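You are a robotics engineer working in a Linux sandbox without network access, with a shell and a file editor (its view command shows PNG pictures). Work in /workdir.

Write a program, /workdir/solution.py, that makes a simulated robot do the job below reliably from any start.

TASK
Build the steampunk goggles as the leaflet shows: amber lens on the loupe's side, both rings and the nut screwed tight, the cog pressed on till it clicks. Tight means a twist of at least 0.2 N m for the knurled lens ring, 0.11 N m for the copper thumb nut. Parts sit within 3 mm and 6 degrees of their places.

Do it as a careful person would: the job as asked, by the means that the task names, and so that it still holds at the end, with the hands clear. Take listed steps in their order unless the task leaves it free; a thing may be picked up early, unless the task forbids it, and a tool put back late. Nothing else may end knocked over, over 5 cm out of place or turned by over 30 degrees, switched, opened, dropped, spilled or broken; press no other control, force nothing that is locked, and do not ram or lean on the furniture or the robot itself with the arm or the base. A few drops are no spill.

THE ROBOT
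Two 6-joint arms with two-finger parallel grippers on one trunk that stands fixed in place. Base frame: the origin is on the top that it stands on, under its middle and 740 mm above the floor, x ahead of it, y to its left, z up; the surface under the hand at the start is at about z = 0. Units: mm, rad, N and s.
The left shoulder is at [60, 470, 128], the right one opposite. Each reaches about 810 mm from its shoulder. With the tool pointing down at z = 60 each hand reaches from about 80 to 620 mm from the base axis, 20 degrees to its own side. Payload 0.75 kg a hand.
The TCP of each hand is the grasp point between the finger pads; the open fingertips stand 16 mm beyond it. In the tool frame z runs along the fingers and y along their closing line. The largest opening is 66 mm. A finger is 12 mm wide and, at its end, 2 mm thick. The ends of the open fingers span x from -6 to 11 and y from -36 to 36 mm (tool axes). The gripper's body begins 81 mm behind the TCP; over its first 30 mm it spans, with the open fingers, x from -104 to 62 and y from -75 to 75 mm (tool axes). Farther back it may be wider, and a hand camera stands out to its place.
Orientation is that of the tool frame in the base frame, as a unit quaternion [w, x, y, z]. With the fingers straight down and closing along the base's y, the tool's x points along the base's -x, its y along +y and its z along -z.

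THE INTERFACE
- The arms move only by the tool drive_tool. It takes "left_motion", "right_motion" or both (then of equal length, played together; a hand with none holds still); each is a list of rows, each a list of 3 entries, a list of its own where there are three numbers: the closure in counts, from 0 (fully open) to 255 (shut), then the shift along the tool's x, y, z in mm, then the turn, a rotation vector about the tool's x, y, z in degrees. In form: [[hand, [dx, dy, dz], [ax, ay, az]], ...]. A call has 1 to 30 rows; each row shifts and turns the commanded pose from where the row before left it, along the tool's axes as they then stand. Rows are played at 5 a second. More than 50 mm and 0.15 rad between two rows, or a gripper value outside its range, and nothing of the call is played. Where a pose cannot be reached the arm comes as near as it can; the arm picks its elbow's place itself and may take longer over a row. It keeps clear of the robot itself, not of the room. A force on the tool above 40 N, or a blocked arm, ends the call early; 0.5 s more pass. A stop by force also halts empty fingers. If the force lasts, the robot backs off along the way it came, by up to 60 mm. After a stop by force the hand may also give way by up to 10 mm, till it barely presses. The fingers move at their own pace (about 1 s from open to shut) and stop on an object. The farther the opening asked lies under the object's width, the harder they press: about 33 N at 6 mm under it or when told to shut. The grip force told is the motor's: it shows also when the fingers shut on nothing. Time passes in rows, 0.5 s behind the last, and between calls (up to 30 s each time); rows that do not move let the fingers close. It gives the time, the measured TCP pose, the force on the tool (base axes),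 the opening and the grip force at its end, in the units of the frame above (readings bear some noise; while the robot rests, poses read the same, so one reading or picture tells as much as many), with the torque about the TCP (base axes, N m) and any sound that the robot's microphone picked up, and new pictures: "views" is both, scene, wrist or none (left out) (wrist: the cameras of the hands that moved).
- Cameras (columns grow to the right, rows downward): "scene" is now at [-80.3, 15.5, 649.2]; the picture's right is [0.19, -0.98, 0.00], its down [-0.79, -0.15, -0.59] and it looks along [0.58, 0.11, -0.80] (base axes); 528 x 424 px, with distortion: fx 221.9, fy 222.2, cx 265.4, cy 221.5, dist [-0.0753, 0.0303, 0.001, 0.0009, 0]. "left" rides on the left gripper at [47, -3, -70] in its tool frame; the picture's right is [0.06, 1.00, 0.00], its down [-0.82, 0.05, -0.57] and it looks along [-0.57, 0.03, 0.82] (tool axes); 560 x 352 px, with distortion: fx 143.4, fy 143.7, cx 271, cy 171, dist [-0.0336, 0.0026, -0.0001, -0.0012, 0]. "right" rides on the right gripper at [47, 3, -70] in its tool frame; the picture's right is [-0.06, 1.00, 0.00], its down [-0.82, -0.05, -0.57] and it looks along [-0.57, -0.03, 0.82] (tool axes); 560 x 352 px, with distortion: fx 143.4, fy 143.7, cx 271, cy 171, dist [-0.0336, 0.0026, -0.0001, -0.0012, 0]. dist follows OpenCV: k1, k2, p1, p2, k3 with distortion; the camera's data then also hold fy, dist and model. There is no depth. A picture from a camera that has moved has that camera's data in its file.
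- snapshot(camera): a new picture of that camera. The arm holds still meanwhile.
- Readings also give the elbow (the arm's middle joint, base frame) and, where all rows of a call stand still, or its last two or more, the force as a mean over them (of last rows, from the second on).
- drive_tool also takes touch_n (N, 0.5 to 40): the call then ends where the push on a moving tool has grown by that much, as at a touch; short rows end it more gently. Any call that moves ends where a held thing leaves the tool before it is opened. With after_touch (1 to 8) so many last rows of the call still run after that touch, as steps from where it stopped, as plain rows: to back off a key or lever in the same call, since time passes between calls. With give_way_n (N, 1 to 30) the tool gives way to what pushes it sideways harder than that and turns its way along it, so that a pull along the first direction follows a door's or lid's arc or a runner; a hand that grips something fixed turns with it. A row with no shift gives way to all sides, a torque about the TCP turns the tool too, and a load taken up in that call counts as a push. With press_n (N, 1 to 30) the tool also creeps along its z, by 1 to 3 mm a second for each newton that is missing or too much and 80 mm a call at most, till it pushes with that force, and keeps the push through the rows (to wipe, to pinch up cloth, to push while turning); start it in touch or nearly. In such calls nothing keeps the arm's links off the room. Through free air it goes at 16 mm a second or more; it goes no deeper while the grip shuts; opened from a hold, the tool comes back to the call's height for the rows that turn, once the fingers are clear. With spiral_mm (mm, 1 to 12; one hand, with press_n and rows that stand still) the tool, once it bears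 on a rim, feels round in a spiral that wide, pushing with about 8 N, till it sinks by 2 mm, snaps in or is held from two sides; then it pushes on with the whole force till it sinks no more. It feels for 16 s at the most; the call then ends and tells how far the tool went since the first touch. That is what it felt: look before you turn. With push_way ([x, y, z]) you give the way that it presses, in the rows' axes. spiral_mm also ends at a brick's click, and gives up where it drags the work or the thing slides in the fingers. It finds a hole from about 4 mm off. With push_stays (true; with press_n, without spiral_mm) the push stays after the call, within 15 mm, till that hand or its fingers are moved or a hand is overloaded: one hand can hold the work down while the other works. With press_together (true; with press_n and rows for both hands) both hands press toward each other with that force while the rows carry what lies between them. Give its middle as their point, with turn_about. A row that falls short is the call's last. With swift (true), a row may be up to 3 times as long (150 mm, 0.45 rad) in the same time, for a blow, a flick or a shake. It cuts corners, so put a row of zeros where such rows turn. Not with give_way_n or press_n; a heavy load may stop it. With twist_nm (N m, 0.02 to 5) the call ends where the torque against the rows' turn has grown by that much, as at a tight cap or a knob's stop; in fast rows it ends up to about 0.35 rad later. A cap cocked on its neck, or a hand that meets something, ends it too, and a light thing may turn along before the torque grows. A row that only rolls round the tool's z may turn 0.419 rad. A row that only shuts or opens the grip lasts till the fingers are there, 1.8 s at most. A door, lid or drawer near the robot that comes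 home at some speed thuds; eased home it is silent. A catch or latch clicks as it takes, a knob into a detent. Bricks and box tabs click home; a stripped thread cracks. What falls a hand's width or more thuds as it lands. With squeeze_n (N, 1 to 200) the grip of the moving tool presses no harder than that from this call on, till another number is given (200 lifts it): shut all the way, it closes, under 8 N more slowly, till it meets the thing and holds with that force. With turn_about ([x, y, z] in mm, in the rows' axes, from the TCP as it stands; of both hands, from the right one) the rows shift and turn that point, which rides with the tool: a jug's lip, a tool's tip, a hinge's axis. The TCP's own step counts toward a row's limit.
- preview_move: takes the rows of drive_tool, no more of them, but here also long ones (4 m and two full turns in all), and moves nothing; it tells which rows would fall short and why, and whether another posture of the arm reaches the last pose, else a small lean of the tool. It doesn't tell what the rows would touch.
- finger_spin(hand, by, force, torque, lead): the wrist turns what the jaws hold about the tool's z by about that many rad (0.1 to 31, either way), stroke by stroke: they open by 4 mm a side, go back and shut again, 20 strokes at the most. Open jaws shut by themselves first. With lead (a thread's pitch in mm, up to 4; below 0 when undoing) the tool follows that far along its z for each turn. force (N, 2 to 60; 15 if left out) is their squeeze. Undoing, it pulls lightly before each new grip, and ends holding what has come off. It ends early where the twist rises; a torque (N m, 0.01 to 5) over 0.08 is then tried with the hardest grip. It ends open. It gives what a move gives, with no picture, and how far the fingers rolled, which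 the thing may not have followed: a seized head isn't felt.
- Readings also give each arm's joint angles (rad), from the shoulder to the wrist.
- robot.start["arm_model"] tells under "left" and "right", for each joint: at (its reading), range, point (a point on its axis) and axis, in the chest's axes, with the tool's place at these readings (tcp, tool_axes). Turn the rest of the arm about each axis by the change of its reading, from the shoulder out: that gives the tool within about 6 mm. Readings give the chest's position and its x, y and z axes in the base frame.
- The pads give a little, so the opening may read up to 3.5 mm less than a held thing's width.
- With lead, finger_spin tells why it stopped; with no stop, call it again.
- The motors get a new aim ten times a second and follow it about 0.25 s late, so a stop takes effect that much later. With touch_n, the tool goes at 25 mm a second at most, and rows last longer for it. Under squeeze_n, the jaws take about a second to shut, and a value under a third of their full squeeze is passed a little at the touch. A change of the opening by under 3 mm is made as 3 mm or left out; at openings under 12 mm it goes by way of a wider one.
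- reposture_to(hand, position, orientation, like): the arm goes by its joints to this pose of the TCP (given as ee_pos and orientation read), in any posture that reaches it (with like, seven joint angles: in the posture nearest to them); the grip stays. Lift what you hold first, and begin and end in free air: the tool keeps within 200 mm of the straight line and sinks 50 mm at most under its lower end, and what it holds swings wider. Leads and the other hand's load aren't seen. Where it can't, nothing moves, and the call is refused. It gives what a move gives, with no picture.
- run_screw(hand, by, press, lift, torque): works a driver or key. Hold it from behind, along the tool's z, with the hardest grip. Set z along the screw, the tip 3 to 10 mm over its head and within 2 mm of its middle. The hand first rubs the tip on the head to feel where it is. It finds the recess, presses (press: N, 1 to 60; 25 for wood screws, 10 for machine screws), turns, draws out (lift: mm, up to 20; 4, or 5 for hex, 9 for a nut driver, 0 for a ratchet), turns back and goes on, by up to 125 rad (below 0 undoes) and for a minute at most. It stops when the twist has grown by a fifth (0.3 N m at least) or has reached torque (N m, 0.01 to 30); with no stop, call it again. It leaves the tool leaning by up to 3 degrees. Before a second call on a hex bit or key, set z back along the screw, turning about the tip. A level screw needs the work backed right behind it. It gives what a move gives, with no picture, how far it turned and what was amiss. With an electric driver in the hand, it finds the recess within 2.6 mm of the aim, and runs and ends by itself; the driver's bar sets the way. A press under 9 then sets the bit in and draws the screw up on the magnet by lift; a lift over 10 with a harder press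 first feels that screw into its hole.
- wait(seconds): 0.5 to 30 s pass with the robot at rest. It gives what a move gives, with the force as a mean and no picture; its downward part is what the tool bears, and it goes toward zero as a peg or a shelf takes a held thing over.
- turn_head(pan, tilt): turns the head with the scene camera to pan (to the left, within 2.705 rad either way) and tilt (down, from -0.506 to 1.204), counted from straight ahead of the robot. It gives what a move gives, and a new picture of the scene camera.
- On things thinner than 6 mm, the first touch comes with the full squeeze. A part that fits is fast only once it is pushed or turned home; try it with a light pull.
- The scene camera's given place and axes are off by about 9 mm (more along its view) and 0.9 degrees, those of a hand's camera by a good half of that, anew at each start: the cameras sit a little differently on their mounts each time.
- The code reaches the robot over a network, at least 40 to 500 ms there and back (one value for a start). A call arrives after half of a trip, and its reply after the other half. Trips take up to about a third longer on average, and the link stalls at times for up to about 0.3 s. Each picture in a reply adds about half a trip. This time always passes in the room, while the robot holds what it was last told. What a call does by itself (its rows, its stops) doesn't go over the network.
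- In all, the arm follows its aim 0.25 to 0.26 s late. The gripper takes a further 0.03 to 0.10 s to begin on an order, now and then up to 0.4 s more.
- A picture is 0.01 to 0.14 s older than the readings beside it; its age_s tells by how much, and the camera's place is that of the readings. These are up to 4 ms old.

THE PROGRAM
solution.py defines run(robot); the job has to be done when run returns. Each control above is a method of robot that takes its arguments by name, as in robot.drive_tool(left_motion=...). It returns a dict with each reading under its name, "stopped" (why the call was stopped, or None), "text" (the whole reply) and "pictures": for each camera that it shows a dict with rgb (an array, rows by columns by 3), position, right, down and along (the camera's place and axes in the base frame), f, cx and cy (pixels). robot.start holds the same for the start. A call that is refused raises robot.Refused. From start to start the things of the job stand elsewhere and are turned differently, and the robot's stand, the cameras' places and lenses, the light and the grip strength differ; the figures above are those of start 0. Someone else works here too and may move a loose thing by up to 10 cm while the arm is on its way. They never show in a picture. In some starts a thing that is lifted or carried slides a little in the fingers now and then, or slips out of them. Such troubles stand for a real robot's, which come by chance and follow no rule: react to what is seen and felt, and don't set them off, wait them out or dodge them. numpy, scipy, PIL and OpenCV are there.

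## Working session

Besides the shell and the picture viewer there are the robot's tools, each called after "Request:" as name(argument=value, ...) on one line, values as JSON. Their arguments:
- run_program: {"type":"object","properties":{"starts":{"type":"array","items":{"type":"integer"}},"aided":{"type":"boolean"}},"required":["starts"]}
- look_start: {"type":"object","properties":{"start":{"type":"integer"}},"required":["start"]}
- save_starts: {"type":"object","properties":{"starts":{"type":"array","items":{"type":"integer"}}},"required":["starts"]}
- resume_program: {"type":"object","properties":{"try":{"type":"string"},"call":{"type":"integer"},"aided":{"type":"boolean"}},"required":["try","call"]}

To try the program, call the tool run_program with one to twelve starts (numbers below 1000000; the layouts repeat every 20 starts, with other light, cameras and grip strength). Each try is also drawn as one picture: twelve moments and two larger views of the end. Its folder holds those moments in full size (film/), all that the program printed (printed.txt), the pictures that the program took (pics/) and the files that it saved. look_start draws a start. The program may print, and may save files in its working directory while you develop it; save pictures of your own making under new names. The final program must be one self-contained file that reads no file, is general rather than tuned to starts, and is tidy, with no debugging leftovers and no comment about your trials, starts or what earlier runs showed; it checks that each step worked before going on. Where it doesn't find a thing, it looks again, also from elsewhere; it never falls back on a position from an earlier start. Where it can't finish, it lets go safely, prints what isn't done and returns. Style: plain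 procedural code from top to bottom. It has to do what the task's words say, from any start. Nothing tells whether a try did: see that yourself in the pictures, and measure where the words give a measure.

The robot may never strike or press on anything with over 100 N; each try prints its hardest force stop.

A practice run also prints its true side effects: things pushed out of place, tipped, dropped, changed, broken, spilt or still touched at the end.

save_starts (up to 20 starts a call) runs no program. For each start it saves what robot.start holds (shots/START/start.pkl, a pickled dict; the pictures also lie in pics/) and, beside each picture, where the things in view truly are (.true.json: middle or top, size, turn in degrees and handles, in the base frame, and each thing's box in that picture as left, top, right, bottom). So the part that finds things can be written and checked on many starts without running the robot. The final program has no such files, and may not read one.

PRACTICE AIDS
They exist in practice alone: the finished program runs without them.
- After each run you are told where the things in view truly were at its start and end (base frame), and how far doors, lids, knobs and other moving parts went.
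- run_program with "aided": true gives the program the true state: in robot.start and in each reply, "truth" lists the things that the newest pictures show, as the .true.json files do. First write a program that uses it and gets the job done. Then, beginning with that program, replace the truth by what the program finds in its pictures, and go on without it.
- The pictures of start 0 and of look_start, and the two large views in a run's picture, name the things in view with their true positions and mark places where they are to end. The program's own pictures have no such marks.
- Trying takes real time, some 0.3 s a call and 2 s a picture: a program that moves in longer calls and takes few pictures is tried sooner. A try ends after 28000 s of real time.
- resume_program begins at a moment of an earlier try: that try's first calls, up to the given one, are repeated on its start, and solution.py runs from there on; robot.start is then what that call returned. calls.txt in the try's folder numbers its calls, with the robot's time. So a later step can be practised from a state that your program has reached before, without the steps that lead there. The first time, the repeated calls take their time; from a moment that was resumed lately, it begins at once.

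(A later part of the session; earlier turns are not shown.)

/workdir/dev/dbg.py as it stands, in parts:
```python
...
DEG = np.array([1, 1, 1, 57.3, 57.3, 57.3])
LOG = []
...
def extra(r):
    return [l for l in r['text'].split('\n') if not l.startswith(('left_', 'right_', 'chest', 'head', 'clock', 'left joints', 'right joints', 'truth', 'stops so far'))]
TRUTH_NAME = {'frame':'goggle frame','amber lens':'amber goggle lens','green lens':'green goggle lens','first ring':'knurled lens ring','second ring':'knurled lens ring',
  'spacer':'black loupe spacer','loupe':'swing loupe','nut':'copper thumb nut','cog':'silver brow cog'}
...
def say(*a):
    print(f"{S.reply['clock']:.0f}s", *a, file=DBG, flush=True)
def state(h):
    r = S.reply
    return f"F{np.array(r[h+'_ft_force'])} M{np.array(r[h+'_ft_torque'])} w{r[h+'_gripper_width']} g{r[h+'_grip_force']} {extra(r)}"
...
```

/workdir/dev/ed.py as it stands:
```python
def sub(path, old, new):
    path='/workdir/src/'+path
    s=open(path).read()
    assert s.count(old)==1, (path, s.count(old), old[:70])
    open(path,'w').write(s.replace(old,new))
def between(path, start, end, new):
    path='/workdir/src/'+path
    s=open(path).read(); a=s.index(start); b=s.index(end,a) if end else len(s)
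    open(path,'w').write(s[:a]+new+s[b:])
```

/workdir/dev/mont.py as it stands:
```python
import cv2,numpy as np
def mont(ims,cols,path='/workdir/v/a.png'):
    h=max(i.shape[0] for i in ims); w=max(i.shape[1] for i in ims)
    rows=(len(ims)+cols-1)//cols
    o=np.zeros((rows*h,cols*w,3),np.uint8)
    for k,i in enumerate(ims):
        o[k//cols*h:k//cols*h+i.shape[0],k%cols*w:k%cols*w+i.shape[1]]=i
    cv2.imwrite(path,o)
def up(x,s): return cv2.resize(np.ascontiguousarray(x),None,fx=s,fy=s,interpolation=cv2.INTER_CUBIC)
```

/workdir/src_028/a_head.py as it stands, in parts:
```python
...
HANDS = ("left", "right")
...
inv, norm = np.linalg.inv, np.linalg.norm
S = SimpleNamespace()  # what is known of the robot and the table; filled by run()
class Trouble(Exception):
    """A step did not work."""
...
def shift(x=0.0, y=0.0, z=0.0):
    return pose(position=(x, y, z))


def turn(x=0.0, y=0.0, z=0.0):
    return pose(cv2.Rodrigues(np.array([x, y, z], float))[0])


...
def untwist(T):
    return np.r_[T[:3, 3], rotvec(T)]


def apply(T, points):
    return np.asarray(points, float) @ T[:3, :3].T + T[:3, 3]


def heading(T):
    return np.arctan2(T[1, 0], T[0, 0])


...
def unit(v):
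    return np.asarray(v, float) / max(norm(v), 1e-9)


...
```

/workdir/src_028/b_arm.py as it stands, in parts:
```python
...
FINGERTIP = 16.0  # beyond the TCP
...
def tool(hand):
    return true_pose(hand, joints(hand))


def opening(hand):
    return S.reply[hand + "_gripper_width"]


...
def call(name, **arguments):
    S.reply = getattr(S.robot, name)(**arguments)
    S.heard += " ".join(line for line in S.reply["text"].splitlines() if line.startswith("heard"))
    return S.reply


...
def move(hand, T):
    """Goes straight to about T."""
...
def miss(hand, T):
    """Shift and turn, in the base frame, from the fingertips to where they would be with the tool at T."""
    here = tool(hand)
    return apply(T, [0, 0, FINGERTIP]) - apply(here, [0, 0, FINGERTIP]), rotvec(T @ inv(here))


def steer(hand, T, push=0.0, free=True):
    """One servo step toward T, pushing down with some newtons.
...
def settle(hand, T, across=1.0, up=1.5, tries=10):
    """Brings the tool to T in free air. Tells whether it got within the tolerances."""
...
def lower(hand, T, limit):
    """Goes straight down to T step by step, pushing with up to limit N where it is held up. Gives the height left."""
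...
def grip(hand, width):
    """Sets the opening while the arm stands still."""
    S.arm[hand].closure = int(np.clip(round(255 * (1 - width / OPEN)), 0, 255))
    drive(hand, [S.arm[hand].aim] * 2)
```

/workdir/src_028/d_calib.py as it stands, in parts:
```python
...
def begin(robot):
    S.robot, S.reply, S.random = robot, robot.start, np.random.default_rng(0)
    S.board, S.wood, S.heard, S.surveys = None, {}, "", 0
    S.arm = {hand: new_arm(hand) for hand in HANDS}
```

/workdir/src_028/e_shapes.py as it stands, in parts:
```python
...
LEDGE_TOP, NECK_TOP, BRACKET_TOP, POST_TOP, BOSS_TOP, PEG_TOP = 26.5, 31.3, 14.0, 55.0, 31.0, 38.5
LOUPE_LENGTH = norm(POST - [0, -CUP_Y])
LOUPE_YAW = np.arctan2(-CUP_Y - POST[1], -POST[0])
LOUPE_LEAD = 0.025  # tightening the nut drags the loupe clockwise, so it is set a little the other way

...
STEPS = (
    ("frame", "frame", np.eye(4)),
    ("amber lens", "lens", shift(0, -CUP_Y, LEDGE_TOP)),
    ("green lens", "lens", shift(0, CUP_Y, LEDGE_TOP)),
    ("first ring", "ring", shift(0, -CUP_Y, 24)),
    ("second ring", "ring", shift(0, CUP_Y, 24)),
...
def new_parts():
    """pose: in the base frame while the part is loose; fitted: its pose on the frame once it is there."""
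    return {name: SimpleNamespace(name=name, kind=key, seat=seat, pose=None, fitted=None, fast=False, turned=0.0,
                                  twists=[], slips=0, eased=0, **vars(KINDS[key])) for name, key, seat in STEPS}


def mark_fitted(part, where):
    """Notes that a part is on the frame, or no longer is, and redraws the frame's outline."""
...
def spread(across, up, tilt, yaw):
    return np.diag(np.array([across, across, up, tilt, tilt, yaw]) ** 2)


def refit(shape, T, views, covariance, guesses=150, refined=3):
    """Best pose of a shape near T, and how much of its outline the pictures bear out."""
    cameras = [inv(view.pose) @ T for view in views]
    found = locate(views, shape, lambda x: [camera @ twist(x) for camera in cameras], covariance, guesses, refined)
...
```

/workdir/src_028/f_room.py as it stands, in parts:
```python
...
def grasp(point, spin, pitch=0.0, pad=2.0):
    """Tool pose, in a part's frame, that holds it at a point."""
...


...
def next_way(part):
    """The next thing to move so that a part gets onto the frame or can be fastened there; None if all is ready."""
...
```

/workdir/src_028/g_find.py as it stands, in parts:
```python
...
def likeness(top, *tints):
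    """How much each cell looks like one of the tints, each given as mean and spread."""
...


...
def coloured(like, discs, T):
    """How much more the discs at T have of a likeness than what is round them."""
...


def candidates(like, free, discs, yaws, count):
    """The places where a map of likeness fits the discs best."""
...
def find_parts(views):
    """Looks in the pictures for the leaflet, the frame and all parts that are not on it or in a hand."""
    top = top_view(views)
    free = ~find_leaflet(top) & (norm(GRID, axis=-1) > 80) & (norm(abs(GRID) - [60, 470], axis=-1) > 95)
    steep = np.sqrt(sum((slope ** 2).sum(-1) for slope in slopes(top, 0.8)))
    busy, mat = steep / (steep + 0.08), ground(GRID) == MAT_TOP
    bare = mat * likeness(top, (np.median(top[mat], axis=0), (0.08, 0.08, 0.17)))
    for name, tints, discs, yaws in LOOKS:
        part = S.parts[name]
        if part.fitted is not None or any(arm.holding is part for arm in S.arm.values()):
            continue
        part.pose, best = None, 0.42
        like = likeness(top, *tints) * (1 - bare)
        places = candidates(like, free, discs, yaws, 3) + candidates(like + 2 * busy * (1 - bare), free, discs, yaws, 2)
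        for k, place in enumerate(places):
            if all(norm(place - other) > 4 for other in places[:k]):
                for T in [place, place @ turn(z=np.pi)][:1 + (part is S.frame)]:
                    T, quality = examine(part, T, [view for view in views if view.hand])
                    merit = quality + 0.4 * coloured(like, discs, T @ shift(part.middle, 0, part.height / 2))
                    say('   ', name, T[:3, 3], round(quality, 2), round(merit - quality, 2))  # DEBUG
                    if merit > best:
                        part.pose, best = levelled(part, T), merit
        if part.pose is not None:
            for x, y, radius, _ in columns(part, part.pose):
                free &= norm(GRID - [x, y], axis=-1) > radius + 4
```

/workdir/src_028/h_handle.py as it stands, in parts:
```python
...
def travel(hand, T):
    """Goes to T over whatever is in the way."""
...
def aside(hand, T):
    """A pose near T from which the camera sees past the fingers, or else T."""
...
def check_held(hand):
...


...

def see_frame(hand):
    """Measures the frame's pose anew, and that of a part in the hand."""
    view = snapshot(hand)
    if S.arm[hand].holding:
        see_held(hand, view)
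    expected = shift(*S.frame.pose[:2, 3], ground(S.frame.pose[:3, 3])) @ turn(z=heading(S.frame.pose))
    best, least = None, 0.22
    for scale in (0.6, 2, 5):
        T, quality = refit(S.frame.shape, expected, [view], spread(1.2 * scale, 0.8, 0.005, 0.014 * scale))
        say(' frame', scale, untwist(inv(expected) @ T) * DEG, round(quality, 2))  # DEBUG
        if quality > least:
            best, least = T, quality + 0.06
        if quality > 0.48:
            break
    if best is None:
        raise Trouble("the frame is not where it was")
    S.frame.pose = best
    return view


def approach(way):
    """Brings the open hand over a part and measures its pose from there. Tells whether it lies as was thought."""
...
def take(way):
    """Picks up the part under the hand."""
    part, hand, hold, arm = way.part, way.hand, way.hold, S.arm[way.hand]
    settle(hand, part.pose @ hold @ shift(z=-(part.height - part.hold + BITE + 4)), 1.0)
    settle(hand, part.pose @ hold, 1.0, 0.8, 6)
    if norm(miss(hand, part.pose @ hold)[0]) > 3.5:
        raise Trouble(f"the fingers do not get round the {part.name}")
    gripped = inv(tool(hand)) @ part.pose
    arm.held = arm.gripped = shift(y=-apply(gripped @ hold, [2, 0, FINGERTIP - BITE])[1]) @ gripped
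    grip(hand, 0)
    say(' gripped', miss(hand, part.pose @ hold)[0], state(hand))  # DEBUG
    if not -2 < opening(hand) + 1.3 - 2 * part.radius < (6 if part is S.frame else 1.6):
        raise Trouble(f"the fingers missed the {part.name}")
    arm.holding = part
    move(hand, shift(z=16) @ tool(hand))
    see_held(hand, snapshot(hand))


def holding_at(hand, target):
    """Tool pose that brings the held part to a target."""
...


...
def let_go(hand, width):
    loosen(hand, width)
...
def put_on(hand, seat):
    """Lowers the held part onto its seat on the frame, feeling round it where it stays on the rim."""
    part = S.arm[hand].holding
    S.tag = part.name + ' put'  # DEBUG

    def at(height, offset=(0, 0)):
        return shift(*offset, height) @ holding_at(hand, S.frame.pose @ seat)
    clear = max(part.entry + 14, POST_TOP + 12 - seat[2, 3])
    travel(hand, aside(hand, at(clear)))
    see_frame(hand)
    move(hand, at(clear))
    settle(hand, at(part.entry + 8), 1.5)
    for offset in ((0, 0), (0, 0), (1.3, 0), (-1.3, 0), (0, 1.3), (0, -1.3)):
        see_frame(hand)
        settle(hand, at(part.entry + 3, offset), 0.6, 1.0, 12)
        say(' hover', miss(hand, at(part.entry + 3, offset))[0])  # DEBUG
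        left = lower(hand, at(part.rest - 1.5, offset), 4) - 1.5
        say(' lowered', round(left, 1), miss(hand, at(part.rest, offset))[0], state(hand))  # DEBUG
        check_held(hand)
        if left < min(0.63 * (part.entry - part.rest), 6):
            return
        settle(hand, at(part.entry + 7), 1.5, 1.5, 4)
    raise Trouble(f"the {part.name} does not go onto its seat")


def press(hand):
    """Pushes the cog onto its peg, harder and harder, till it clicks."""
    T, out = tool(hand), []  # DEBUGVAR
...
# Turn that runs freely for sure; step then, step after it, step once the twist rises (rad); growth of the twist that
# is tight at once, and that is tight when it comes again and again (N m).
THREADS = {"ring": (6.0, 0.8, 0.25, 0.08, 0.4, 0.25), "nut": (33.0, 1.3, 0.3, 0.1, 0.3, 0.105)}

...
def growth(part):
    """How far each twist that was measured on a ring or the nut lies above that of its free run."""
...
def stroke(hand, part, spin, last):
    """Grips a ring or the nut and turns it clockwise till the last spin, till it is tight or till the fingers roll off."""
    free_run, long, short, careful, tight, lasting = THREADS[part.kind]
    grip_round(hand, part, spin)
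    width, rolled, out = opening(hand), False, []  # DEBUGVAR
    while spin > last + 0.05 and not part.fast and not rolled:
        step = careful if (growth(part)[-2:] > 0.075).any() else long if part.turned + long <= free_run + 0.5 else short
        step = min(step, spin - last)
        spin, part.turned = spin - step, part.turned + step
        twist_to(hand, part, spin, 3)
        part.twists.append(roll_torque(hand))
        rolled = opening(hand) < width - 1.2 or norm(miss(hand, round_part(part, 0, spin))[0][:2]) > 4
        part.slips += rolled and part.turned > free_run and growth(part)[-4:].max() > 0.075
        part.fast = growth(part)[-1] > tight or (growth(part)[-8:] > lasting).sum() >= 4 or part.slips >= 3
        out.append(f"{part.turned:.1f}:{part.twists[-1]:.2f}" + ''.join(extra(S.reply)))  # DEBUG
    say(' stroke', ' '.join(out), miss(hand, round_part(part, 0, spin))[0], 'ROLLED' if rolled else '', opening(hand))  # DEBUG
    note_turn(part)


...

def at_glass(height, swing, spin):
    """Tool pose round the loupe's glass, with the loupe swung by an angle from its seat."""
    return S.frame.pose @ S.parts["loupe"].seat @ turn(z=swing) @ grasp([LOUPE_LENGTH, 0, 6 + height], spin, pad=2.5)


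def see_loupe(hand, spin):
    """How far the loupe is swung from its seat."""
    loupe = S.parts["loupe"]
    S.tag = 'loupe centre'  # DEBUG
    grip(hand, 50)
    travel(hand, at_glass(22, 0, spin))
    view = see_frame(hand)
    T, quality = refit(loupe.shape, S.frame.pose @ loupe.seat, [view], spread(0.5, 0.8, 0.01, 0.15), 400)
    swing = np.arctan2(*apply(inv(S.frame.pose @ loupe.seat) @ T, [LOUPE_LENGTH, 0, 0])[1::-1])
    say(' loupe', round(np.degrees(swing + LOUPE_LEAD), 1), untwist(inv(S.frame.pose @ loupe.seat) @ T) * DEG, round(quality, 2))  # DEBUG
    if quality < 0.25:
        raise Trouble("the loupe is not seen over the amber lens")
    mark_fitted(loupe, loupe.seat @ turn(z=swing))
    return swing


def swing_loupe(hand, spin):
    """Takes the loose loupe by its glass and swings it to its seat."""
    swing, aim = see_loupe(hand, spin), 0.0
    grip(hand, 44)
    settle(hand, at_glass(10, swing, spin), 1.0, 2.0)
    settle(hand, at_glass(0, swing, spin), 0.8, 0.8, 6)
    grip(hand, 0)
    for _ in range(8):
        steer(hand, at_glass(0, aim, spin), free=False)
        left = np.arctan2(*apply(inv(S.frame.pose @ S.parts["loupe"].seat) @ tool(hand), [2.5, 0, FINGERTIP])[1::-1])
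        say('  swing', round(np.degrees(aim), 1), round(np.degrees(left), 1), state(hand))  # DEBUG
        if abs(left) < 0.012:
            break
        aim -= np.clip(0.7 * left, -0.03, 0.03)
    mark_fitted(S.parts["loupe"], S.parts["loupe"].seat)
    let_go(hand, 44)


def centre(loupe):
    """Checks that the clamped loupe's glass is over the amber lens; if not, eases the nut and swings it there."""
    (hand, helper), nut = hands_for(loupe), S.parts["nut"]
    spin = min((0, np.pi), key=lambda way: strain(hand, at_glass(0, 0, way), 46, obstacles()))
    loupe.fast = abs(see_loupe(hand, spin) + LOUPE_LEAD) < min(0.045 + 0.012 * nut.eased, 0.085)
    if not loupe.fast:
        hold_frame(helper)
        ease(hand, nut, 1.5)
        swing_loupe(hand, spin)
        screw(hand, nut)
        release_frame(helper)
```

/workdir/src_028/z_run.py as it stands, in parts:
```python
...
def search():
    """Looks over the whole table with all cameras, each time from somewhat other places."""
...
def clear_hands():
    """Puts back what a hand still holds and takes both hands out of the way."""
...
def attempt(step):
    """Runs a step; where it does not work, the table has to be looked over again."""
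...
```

View /workdir/v/a.png

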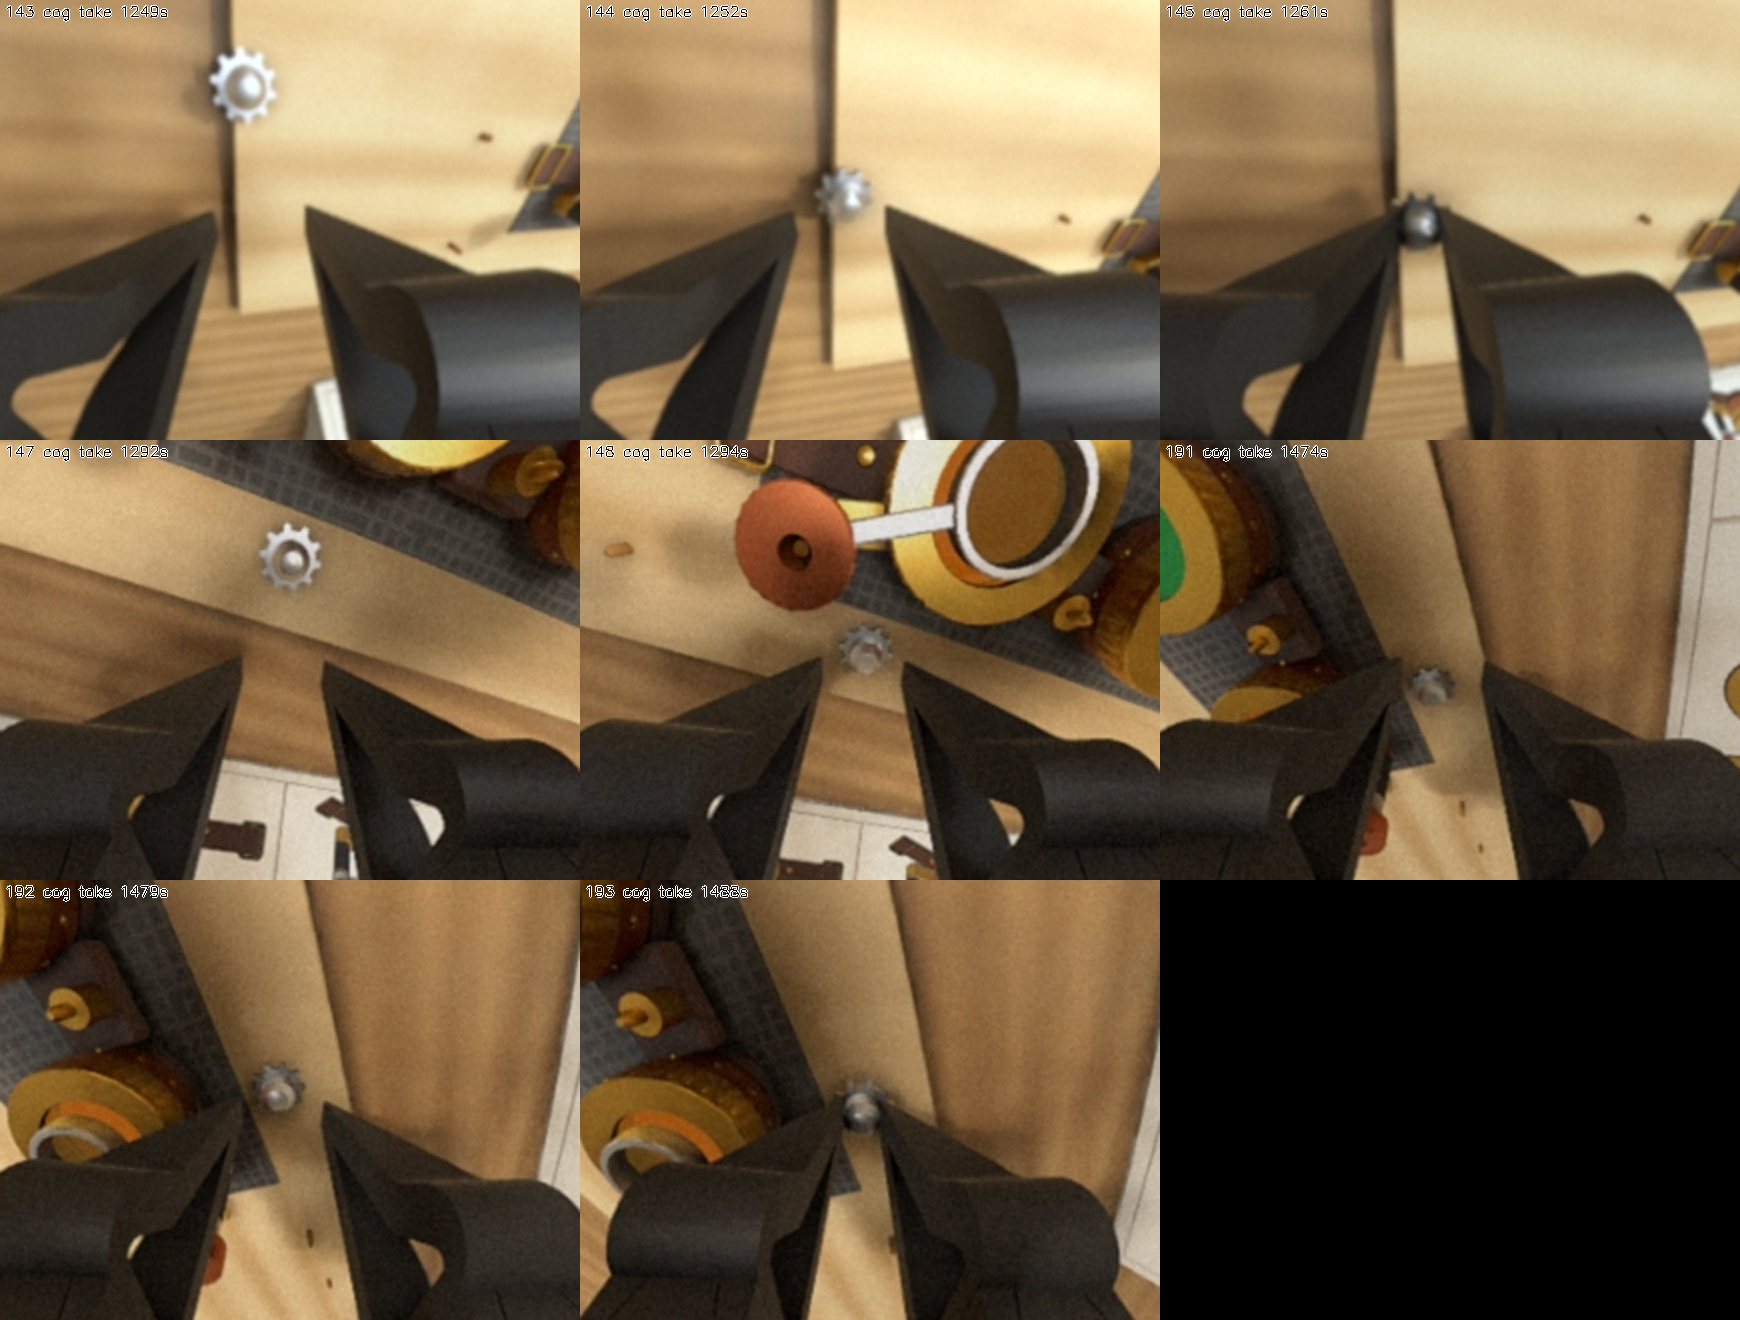

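```bash
cd /workdir && awk '$2+0>1660 && $2+0<1730' runs/026_start232/calls.txt | tr '\n' ';'; echo; grep -h " held " runs/02[4-8]*/debug.txt | sed -e 's/\[ */[/' | awk '{ $1=$1; print }' | python3 -c "
import sys,re
n=0
for l in sys.stdin:
    m=re.search(r'\[([^\]]*)\]',l); v=[float(x) for x in m[1].split()]; n+=1
    if (v[0]**2+v[2]**2)**.5>2.2: print(l.strip())
print(n)"; grep -l "slipped\|left the tool" runs/*/debug.txt runs/*/printed.txt | sort -u
```

```text
1175 1660.7 s drive_tool;1176 1662.0 s drive_tool;1177 1663.6 s drive_tool;1178 1665.1 s drive_tool;1179 1666.8 s drive_tool;1180 1668.2 s drive_tool;1181 1668.7 s snapshot;1182 1670.1 s drive_tool;1183 1671.3 s drive_tool;1184 1672.4 s drive_tool;1185 1672.9 s snapshot;1186 1674.8 s drive_tool;1187 1676.3 s drive_tool;1188 1677.8 s drive_tool;1189 1679.3 s drive_tool;1190 1680.9 s drive_tool;1191 1682.4 s drive_tool;1192 1684.0 s drive_tool;1193 1685.5 s drive_tool;1194 1686.6 s drive_tool;1195 1687.1 s snapshot;1196 1688.9 s drive_tool;1197 1690.0 s drive_tool;1198 1691.4 s drive_tool;1199 1691.8 s snapshot;1200 1693.7 s drive_tool;1201 1695.2 s drive_tool;1202 1695.6 s snapshot;1203 1697.8 s drive_tool;1204 1699.3 s drive_tool;1205 1700.7 s drive_tool;1206 1702.2 s drive_tool;1207 1703.7 s drive_tool;1208 1705.2 s drive_tool;1209 1706.8 s drive_tool;1210 1708.3 s drive_tool;1211 1710.4 s drive_tool;1212 1711.7 s drive_tool;1213 1712.2 s snapshot;1214 1713.6 s drive_tool;1215 1714.8 s drive_tool;1216 1716.2 s drive_tool;1217 1717.7 s drive_tool;1218 1719.2 s drive_tool;1219 1720.7 s drive_tool;1220 1722.2 s drive_tool;1221 1723.8 s drive_tool;1222 1725.1 s drive_tool;
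113s held frame [-37.31 0.37 26.86] [-0.05 0.01 -0.02 0.21 -0.12 -0.62] [0.52 0.54]
118s held frame [-36.97 0.44 26.66] [ 0.34 0.15 -0.1 0.14 -0.31 -0.48] [0.48 0.5 ]
150s held amber lens [-1.37 0.13 20.77] [-0.42 0.12 -0.05 -0.06 -0.4 -0.19] [0.84 0.88]
157s held amber lens [-1.31 0.14 20.78] [-0.37 0.13 -0.05 -0.07 -0.36 -0.2 ] [0.76 0.79]
165s held amber lens [-1.47 0.13 20.83] [-0.58 0.12 -0.02 -0.05 -0.05 -0.14] [0.79 0.81]
211s held green lens [1.71 -0.11 19.57] [-0.44 -0.09 -0.01 -0.02 0.22 -0. ] [0.73 0.73]
217s held green lens [1.78 0.04 19.6 ] [-0.33 0.06 0.02 0.02 -0.02 0. ] [0.61 0.66]
223s held green lens [3.1 -0.22 19.65] [ 2.79 -0.18 0.27 0.05 -14.7 0.53] [0.44 0.59]
256s held green lens [0.21 0.01 20.76] [-3.38 0.16 1.21 -0.02 3.88 2.64] [0.55 0.72]
409s held first ring [0.91 0.06 20.84] [-1.06 0.07 -0.08 0.03 -1.15 0. ] [0.51 0.54]
416s held first ring [0.98 0.07 20.86] [-1.04 0.1 -0.06 0.13 -0.77 0.01] [0.52 0.56]
423s held first ring [0.85 0.07 20.82] [-1.1 0.09 -0.1 0.1 -1.23 0.01] [0.58 0.63]
677s held second ring [1.29 -0.12 20.22] [-0.66 -0.09 -0.06 0.15 -0.91 0. ] [0.48 0.51]
684s held second ring [1.37 -0.2 20.27] [-0.62 -0.19 -0.02 0.02 -0.67 -0.01] [0.5 0.51]
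691s held second ring [1.14 -0.14 20.28] [-0.8 -0.13 -0. 0.04 -1. -0.01] [0.6 0.62]
1012s held spacer [-16.45 1.1 5.83] [ -0.6 0.05 2.55 0.01 -25.74 -3.28] [0.48 0.83]
1018s held spacer [-16.31 1.05 5.83] [ 0.14 0.01 0. -0.01 -0.02 0.19] [0.62 0.61]
1059s held spacer [18.31 0.65 27.37] [-0.61 0.02 4.26 -0.02 8.09 2.44] [0.48 0.62]
1068s held spacer [16.34 0.66 27.38] [-1.92 -0.06 -0.04 -0. -0.16 0.24] [0.82 0.88]
runs/014_start2/printed.txt
runs/021_start22/printed.txt
runs/026_start224/debug.txt
runs/026_start224/printed.txt
runs/026_start229/debug.txt
runs/026_start229/printed.txt
runs/026_start232/debug.txt
runs/026_start232/printed.txt
runs/027_start224/debug.txtTraceback (most recent call last):
  File "<string>", line 5, in <module>
    m=re.search(r'\[([^\]]*)\]',l); v=[float(x) for x in m[1].split()]; n+=1
                                                         ~^^^
TypeError: 'NoneType' object is not subscriptable
```

```bash
cd /workdir && cat > /tmp/a.py <<'EOF'
import sys,pickle; sys.path.insert(0,'/workdir/dev')
from mont import *
d=pickle.load(open('/workdir/runs/026_start232/log.pkl','rb'))
ims=[]
for i,e in enumerate(d['log']):
    t=e['reply']['clock']
    if 1690<t<1745:
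        print(i,t,e['hand'],e['tag'],e['reply']['left_ee_pos'],e['reply']['left_gripper_width'])
EOF
python3 /tmp/a.py; for r in 026_start232; do grep -n "FOUND" runs/$r/debug.txt | cut -c1-80; done; grep -c "PLAN frame" runs/026_start232/debug.txt
```

```text
221 1691.4 left frame take [228.0, 31.9, 106.2] 66.0
222 1695.2 left frame take [228.9, 68.9, 95.4] 66.0
223 1711.7 left frame take [229.0, 70.2, 52.4] 52.3
224 1734.6 None  [263.6, 446.7, 220.1] 8.0
225 1740.5 left  [209.7, 149.0, 149.7] 65.5
226 1742.8 left  [238.7, 172.5, 147.9] 65.5
42:77s FOUND {'fra': (189, -18, 10, 0), 'amb': (128, 131, 10, 0), 'gre': (328, 2
449:1811s FOUND {'fra': (235, 32, 9, 0), 'amb': (128, 131, 10, 0), 'gre': (328, 
697:2987s FOUND {'fra': (224, 40, 9, 0), 'spa': None, 'lou': (120, -224, 9, 0), 
724:3083s FOUND {'fra': (223, 39, 9, 0), 'spa': (150, -90, 16, 87), 'lou': (120,
766:3231s FOUND {'fra': (224, 40, 9, 0), 'spa': (161, -90, 16, 90), 'lou': (120,
55
```

```bash
cd /workdir && grep -n -B3 -A2 "slipped\|left the tool" runs/014_start2/printed.txt runs/021_start22/printed.txt | cut -c1-260 | head -40; grep -H " held [a-z]" runs/02[68]*/debug.txt | grep -v TROUBLE | python3 -c "
import sys,re
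n=0
for l in sys.stdin:
    m=re.search(r'\[([^\]]*)\]',l); v=[float(x) for x in m[1].split()]; n+=1
    if (v[0]**2+v[2]**2)**.5>2.2: print(' '.join(l.split()))
print(n)"
```

```text
runs/014_start2/printed.txt-24-    ~~~~^^^^^^^^^^^^^^^^^^^^^^^^^^^^^^^^^^^^^^^^^^^^^^^^^^^^^^^^^^^^^^^^^^
runs/014_start2/printed.txt-25-  File "solution.py", line 224, in move
runs/014_start2/printed.txt-26-    raise Trouble(f"the {hand} hand was held up: {early}")
runs/014_start2/printed.txt:27:<run_path>.Trouble: the left hand was held up: stopped in row 10 (left hand): the held thing left the tool; the commanded pose is now the measured one
--
runs/021_start22/printed.txt-101-845s  stroke 32.8:0.13/-2(0.4) 33.0:0.18/-4(0.3) 33.3:0.14/-17(0.3) 33.5:0.15/-4(0.3) 33.8:0.19/-4(0.4) 34.0:0.16/-4(0.5) 34.3:0.15/-4(0.4) 34.5:0.17/-3(0.4) 34.8:0.18/-3(0.3) 35.0:0.13/-18(0.2) 35.3:0.10/3(0.3) 35.5:0.12/-4(0.
runs/021_start22/printed.txt-102-856s  frame [ 0.33  0.24 -0.12  0.01 -0.05  0.05] 0.46
runs/021_start22/printed.txt-103-862s  regrip [ 0.35  0.12 -0.42] F[ 0.  -2.3 -0.2] M[ 0.01 -0.08  0.08] w20.8 g32.8 []
runs/021_start22/printed.txt:104:919s  stroke 37.8:0.18/-2(0.5) 38.1:0.23/-2(0.4) 38.2:0.35/-2(0.4) 38.2:0.34/-1(0.3) 38.3:0.30/-16(0.3) 38.4:0.27/-16(0.3) 38.5:0.27/-17(0.3) 38.6:0.26/-17(0.3) 38.6:0.37/3(0.3) 38.7:0.35/4(0.2) 38.8:0.41/-3(0.3) 38.9:0.40/-4(0
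runs/021_start22/printed.txt-105-932s  frame [ 1.84  2.29  0.53 -0.01 -0.02 -0.34] 0.13
runs/021_start22/printed.txt-106-932s  frame [ 6.96  7.48 -0.64 -0.16 -0.02  3.23] 0.26
runs/026_start232/debug.txt:256s held frame [ 0.66 -0.09 6.12 0.19 7.02 -0.37] 0.20/3 0.22/2 0.28/5 0.30/3
runs/028_start240/debug.txt:207s held green lens [ 1.59 0.03 2.96 -0.04 -0.04 0.16] 0.33/10 0.56/3 0.49/1 0.37/1
runs/028_start243/debug.txt:230s held first ring [ 1.07 -0.03 3.53 -0.11 0.53 0.03] 0.29/1 0.47/6 0.44/1 0.43/2
runs/028_start243/debug.txt:894s held loupe [-1.33 0.17 2.75 0.14 -0.06 -5.56] 0.40/1 0.61/6 0.58/10 0.40/7
runs/028_start252/debug.txt:147s held amber lens [-0. 0.06 6.05 -0.03 -0.02 -0.05] 0.43/2 0.50/4 0.56/5 0.63/4
458
```

```bash
cd /workdir && head -28 runs/014_start2/printed.txt | cut -c1-200; tail -12 runs/014_start2/calls.txt; ls runs/014_start2/film runs/014_start2/pics | tail -30
```

```text
76s amber lens seen [-0.22  0.05 -0.36 -0.25  0.09  0.  ] 0.72
81s at grip [-0.6   0.14 -0.48] [ 0.   -0.   -0.01]
84s gripped F[-0.4 -0.4  2.7] M[ 0.07 -0.02 -0.02] w40.3 g28.0 []
85s held [ 3.03  0.   19.48] [ 1.39  0.11 18.35] [ 0.26  1.61  1.14 -0.03 -0.18 -0.  ] 0.67 40.3
88s frame [-0.31  0.09 -0.3  -0.09  0.04 -0.04] 0.56
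91s frame [ 0.28 -0.03  0.01  0.08  0.07  0.03] 0.43
94s hover True [ 0.06  0.04 -6.19]
99s left 3.3836985919507114 [ 0.09  0.65 -3.38]
104s frame [-0.36  0.07 -0.19 -0.02  0.03 -0.16] 0.47
112s first ring seen [ 0.23  0.18 -0.44 -0.22 -0.19  0.  ] 0.46
118s at grip [-0.56 -0.55 -0.25] [-0.   -0.   -0.01]
119s gripped F[ 0.4 -0.8  4.5] M[ 0.16 -0.11  0.01] w56.4 g27.9 []
120s held [ 2.49  0.   20.25] [ 0.7  0.2 21.2] [ 0.99 -1.5  -0.96  0.02 -0.54 -0.  ] 0.53 56.4
Traceback (most recent call last):
  File "solution.py", line 842, in run
    p=S.parts['first ring']; held=pick(h,p,-.8); G=approach(h,p,held,0.3,10); say('left',lower(h,G,3),miss(h,G)[0]); snapshot(h)
                                                   ~~~~~~~~^^^^^^^^^^^^^^^^^
  File "solution.py", line 809, in approach
    move(h,aim_for(h,p,held,max(top+25,60-p.seat[2,3]+10),yaw)@shift(-35)); see_frame(h,p,held)
    ~~~~^^^^^^^^^^^^^^^^^^^^^^^^^^^^^^^^^^^^^^^^^^^^^^^^^^^^^^^^^^^^^^^^^^
  File "solution.py", line 224, in move
    raise Trouble(f"the {hand} hand was held up: {early}")
<run_path>.Trouble: the left hand was held up: stopped in row 10 (left hand): the held thing left the tool; the commanded pose is now the measured one
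77 109.8 s snapshot
78 111.1 s drive_tool
79 112.4 s drive_tool
80 112.6 s snapshot
81 113.9 s drive_tool
82 115.2 s drive_tool
83 116.2 s drive_tool
84 117.5 s drive_tool
85 118.8 s drive_tool
86 120.1 s drive_tool
87 120.3 s snapshot
88 123.6 s drive_tool
039_right.json
039_right.png
042_right.json
042_right.png
045_right.json
045_right.png
047_right.json
047_right.png
050_right.json
050_right.png
052_right.json
052_right.png
058_left.json
058_left.png
062_left.json
062_left.png
071_left.json
071_left.png
073_left.json
073_left.png
077_left.json
077_left.png
090_left.json
090_left.png
095_left.json
095_left.png
098_left.json
098_left.png
107_left.json
107_left.png
```

View /workdir/runs/014_start2/film.png

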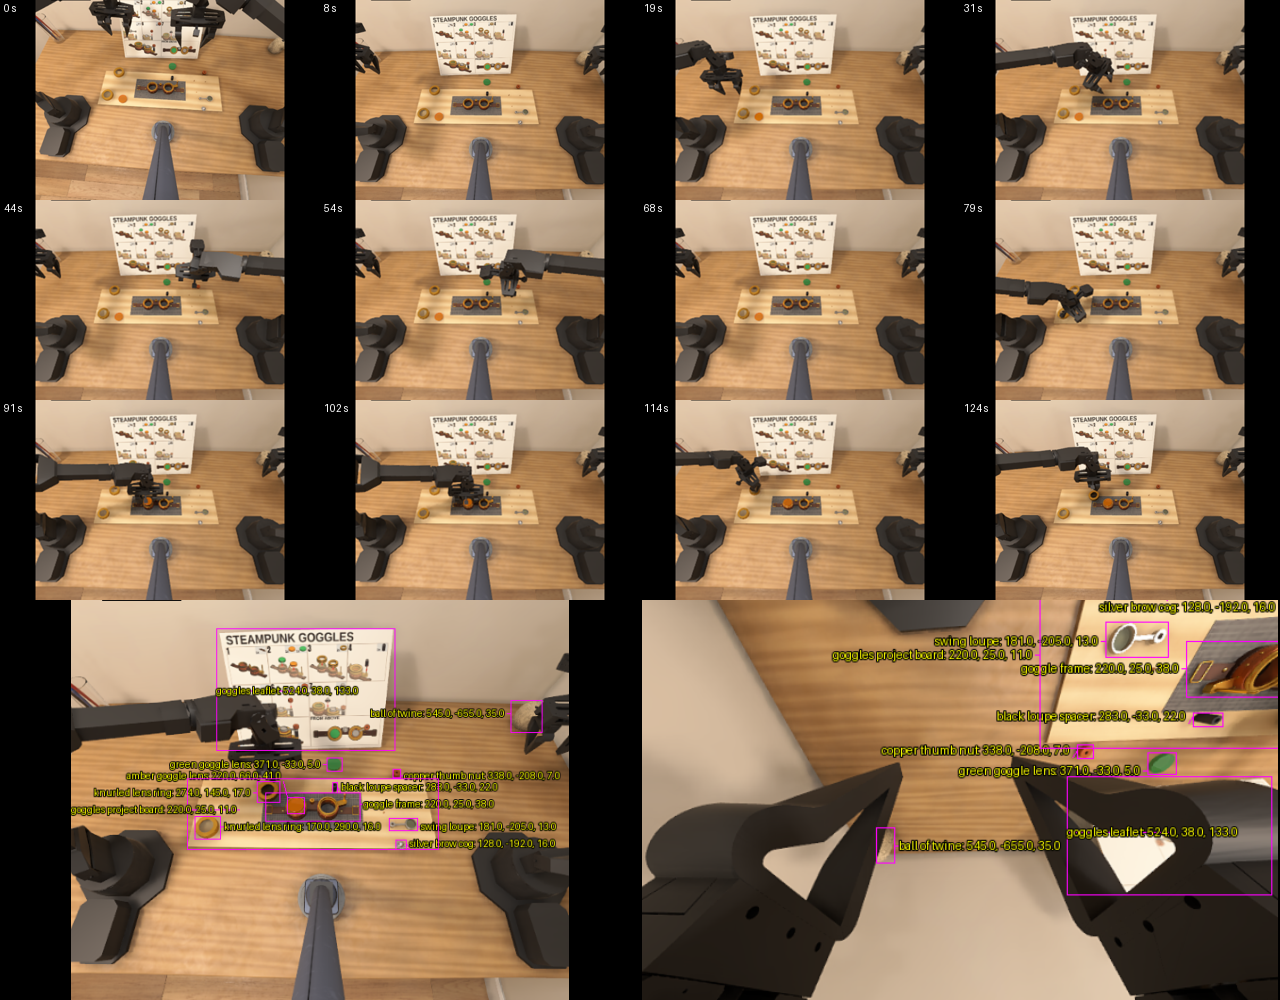

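```bash
cd /workdir && cat > /tmp/e.py <<'EOF'
import sys; sys.path.insert(0,'/workdir/dev')
from ed import *
sub('h_handle.py','''def see_frame(hand):
    """Measures the frame's pose anew, and that of a part in the hand."""''','''def see_frame(hand, hidden_by_hand=False):
    """Measures the frame's pose anew, and that of a part in the hand."""''')
sub('h_handle.py','''    best, least = None, 0.22
    for scale in (0.6, 2, 5):''','''    best, least = S.frame.pose if hidden_by_hand else None, 0.22
    for scale in (0.6, 2) if hidden_by_hand else (0.6, 2, 5):''')
between('h_handle.py','    travel(hand, aside(hand, at(clear)))','    raise Trouble(f"the {part.name} does not go','''    for offset in ((0, 0), (0, 0), (1.3, 0), (-1.3, 0), (0, 1.3), (0, -1.3)):
        travel(hand, aside(hand, at(clear)))
        see_frame(hand)
        move(hand, at(clear))
        settle(hand, at(part.entry + 8), 1.5)
        see_frame(hand, hidden_by_hand=True)
        settle(hand, at(part.entry + 3, offset), 0.6, 1.0, 12)
        say(' hover', miss(hand, at(part.entry + 3, offset))[0])  # DEBUG
        left = lower(hand, at(part.rest - 1.5, offset), 4) - 1.5
        say(' lowered', round(left, 1), miss(hand, at(part.rest, offset))[0], state(hand))  # DEBUG
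        check_held(hand)
        if left < min(0.63 * (part.entry - part.rest), 6):
            return
        settle(hand, at(part.entry + 7), 1.5, 1.5, 4)
''')
sub('h_handle.py','settle(hand, part.pose @ hold, 1.0, 0.8, 6)','settle(hand, part.pose @ hold, 1.0, 0.8)')
sub('e_shapes.py','LOUPE_LEAD = 0.025','LOUPE_LEAD = 0.04')
sub('h_handle.py','''def at_glass(height, swing, spin):
    """Tool pose round the loupe's glass, with the loupe swung by an angle from its seat."""
    return S.frame.pose @ S.parts["loupe"].seat @ turn(z=swing) @ grasp([LOUPE_LENGTH, 0, 6 + height], spin, pad=2.5)
''','''def swung(swing):
    """The loupe's pose on the frame when it is swung by an angle from over the middle of the amber lens."""
    return S.parts["loupe"].seat @ turn(z=swing - LOUPE_LEAD)


def swing_of(point):
    return np.arctan2(*apply(inv(S.frame.pose @ swung(0)), point)[1::-1])


def at_glass(height, swing, spin):
    return S.frame.pose @ swung(swing) @ grasp([LOUPE_LENGTH, 0, 6 + height], spin, pad=2.5)
''')
between('h_handle.py','def see_loupe','def centre','''def see_loupe(hand, spin):
    """How far the loupe is swung."""
    loupe = S.parts["loupe"]
    S.tag = 'loupe centre'  # DEBUG
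    grip(hand, 50)
    travel(hand, at_glass(22, 0, spin))
    view = see_frame(hand)
    T, quality = refit(loupe.shape, S.frame.pose @ loupe.fitted, [view], spread(0.5, 0.8, 0.01, 0.15), 400)
    swing = swing_of(apply(T, [LOUPE_LENGTH, 0, 0]))
    say(' loupe', round(np.degrees(swing), 1), untwist(inv(S.frame.pose @ swung(0)) @ T) * DEG, round(quality, 2))  # DEBUG
    if quality < 0.25:
        raise Trouble("the loupe is not seen over the amber lens")
    mark_fitted(loupe, swung(swing))
    return swing


def swing_loupe(hand, spin):
    """Takes the loose loupe by its glass and swings it over the amber lens."""
    swing, aim = see_loupe(hand, spin), 0.0
    grip(hand, 44)
    settle(hand, at_glass(10, swing, spin), 1.0, 2.0)
    settle(hand, at_glass(0, swing, spin), 0.8, 0.8, 6)
    grip(hand, 0)
    for _ in range(8):
        steer(hand, at_glass(0, aim, spin), free=False)
        left = swing_of(apply(tool(hand), [2.5, 0, FINGERTIP]))
        say('  swing', round(np.degrees(aim), 1), round(np.degrees(left), 1), state(hand))  # DEBUG
        if abs(left) < 0.012:
            break
        aim -= np.clip(0.7 * left, -0.03, 0.03)
    mark_fitted(S.parts["loupe"], swung(0))
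    let_go(hand, 44)


''')
sub('h_handle.py','abs(see_loupe(hand, spin) + LOUPE_LEAD) <','abs(see_loupe(hand, spin)) <')
sub('h_handle.py','''# is tight at once, and that is tight when it comes again and again (N m).
THREADS = {"ring": (6.0, 0.8, 0.25, 0.08, 0.4, 0.25), "nut": (33.0, 1.3, 0.3, 0.1, 0.3, 0.105)}''','''# is tight at once, and that is tight when it is measured six times out of ten (N m).
THREADS = {"ring": (6.0, 0.8, 0.25, 0.08, 0.36, 0.22), "nut": (33.0, 1.3, 0.3, 0.1, 0.26, 0.1)}''')
sub('h_handle.py','(growth(part)[-8:] > lasting).sum() >= 4 or part.slips >= 3','(growth(part)[-10:] > lasting).sum() >= 6 or part.slips >= 2')
sub('g_find.py','''        part.pose, best = None, 0.42
        like = likeness(top, *tints) * (1 - bare)
        places = candidates(like, free, discs, yaws, 3) + candidates(like + 2 * busy * (1 - bare), free, discs, yaws, 2)
''','''        last = [] if part.pose is None else [apply(part.pose, [part.middle, 0, part.height / 2])]
        like = likeness(top, *tints) * (1 - bare)
        places = candidates(like, free, discs, yaws, 3) + candidates(like + 2 * busy * (1 - bare), free, discs, yaws, 2)
        places += [shift(*point[:2]) @ turn(z=heading(part.pose) * (yaws > 1)) for point in last]
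        part.pose, best = None, 0.42
''')
sub('g_find.py','''                    merit = quality + 0.4 * coloured(like, discs, T @ shift(part.middle, 0, part.height / 2))
''','''                    middle = T @ shift(part.middle, 0, part.height / 2)
                    merit = quality + 0.4 * coloured(like, discs, middle) + sum(0.07 * (norm(middle[:3, 3] - p) < 8) for p in last)
''')
EOF
python3 /tmp/e.py; cat > dev/x8.py <<'EOF'
def drop(part, share, rng):
    for _ in range(4):
        way = next_way(part) if S.frame.pose is not None and part.pose is not None else None
        if way is None: return
        if way.part is part and way.seat is not None: break
        (drag if way.hold is None else carry)(way)
    else: return
    hand = way.hand
    if not approach(way): return
    take(way)
    clear = max(part.entry + 14, POST_TOP + 12 - way.seat[2, 3])
    end = shift(z=clear) @ holding_at(hand, S.frame.pose @ way.seat)
    back = unit((tool(hand) - end)[:3, 3] * [1, 1, 0])
    travel(hand, shift(*back * share + [*rng.normal(size=2) * min(share, 20) / 3, 0]) @ end)
    say('DROP', part.name, share, tool(hand)[:3, 3])
    S.arm[hand].holding = None
    grip(hand, min(66, opening(hand) + 12))
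    call('wait', seconds=1)
    say(extra(S.reply))
def experiment(robot):
    rng = np.random.default_rng(int(abs(robot.start['left_ee_pos'][0] * 10 + robot.start['right_ee_pos'][1] * 1000) + robot.start['pictures']['scene']['rgb'].sum() % 1000))
    begin(robot); S.parts = new_parts(); S.frame, S.sure, S.begun, S.troubles = S.parts["frame"], False, False, 0
    S.records = []
    clear_hands(); search()
    names = [n for n, _, _ in STEPS[1:]]
    k = int(rng.choice([0, 1, 2, 2, 3, 4, 4, 5, 5]))
    for _ in range(16):
        todo = [S.parts[n] for n in names[:k] if S.parts[n].fitted is None]
        if not todo: break
        def step():
            way = next_way(todo[0]); (drag if way.hold is None else carry)(way)
        if not attempt(step) or not S.sure: attempt(clear_hands); attempt(search)
    for n in names[k:k + 3 + (k >= 4)]:
        attempt(lambda: drop(S.parts[n], float(rng.choice([0, 12, 25, 40, 55])), rng))
        attempt(clear_hands)
        first = len(LOG)
        attempt(search)
        S.records.append(dict(name=n, first=first, last=len(LOG), fitted={m: p.fitted for m, p in S.parts.items()}, found={m: p.pose for m, p in S.parts.items()}, cal={h: S.arm[h].calibration.copy() for h in HANDS}))
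        say('TRUTH', [(t['name'][-12:], t['centre'], t.get('tilt')) for t in LOG[first]['reply'].get('truth', []) if t['name'] in (TRUTH_NAME[n], 'goggle frame')])
EOF
dev/build.sh dev/x8.py; cat shots/100/pics/000_scene.true.json 2>/dev/null | head -c 900
```

```text
(no output)
```

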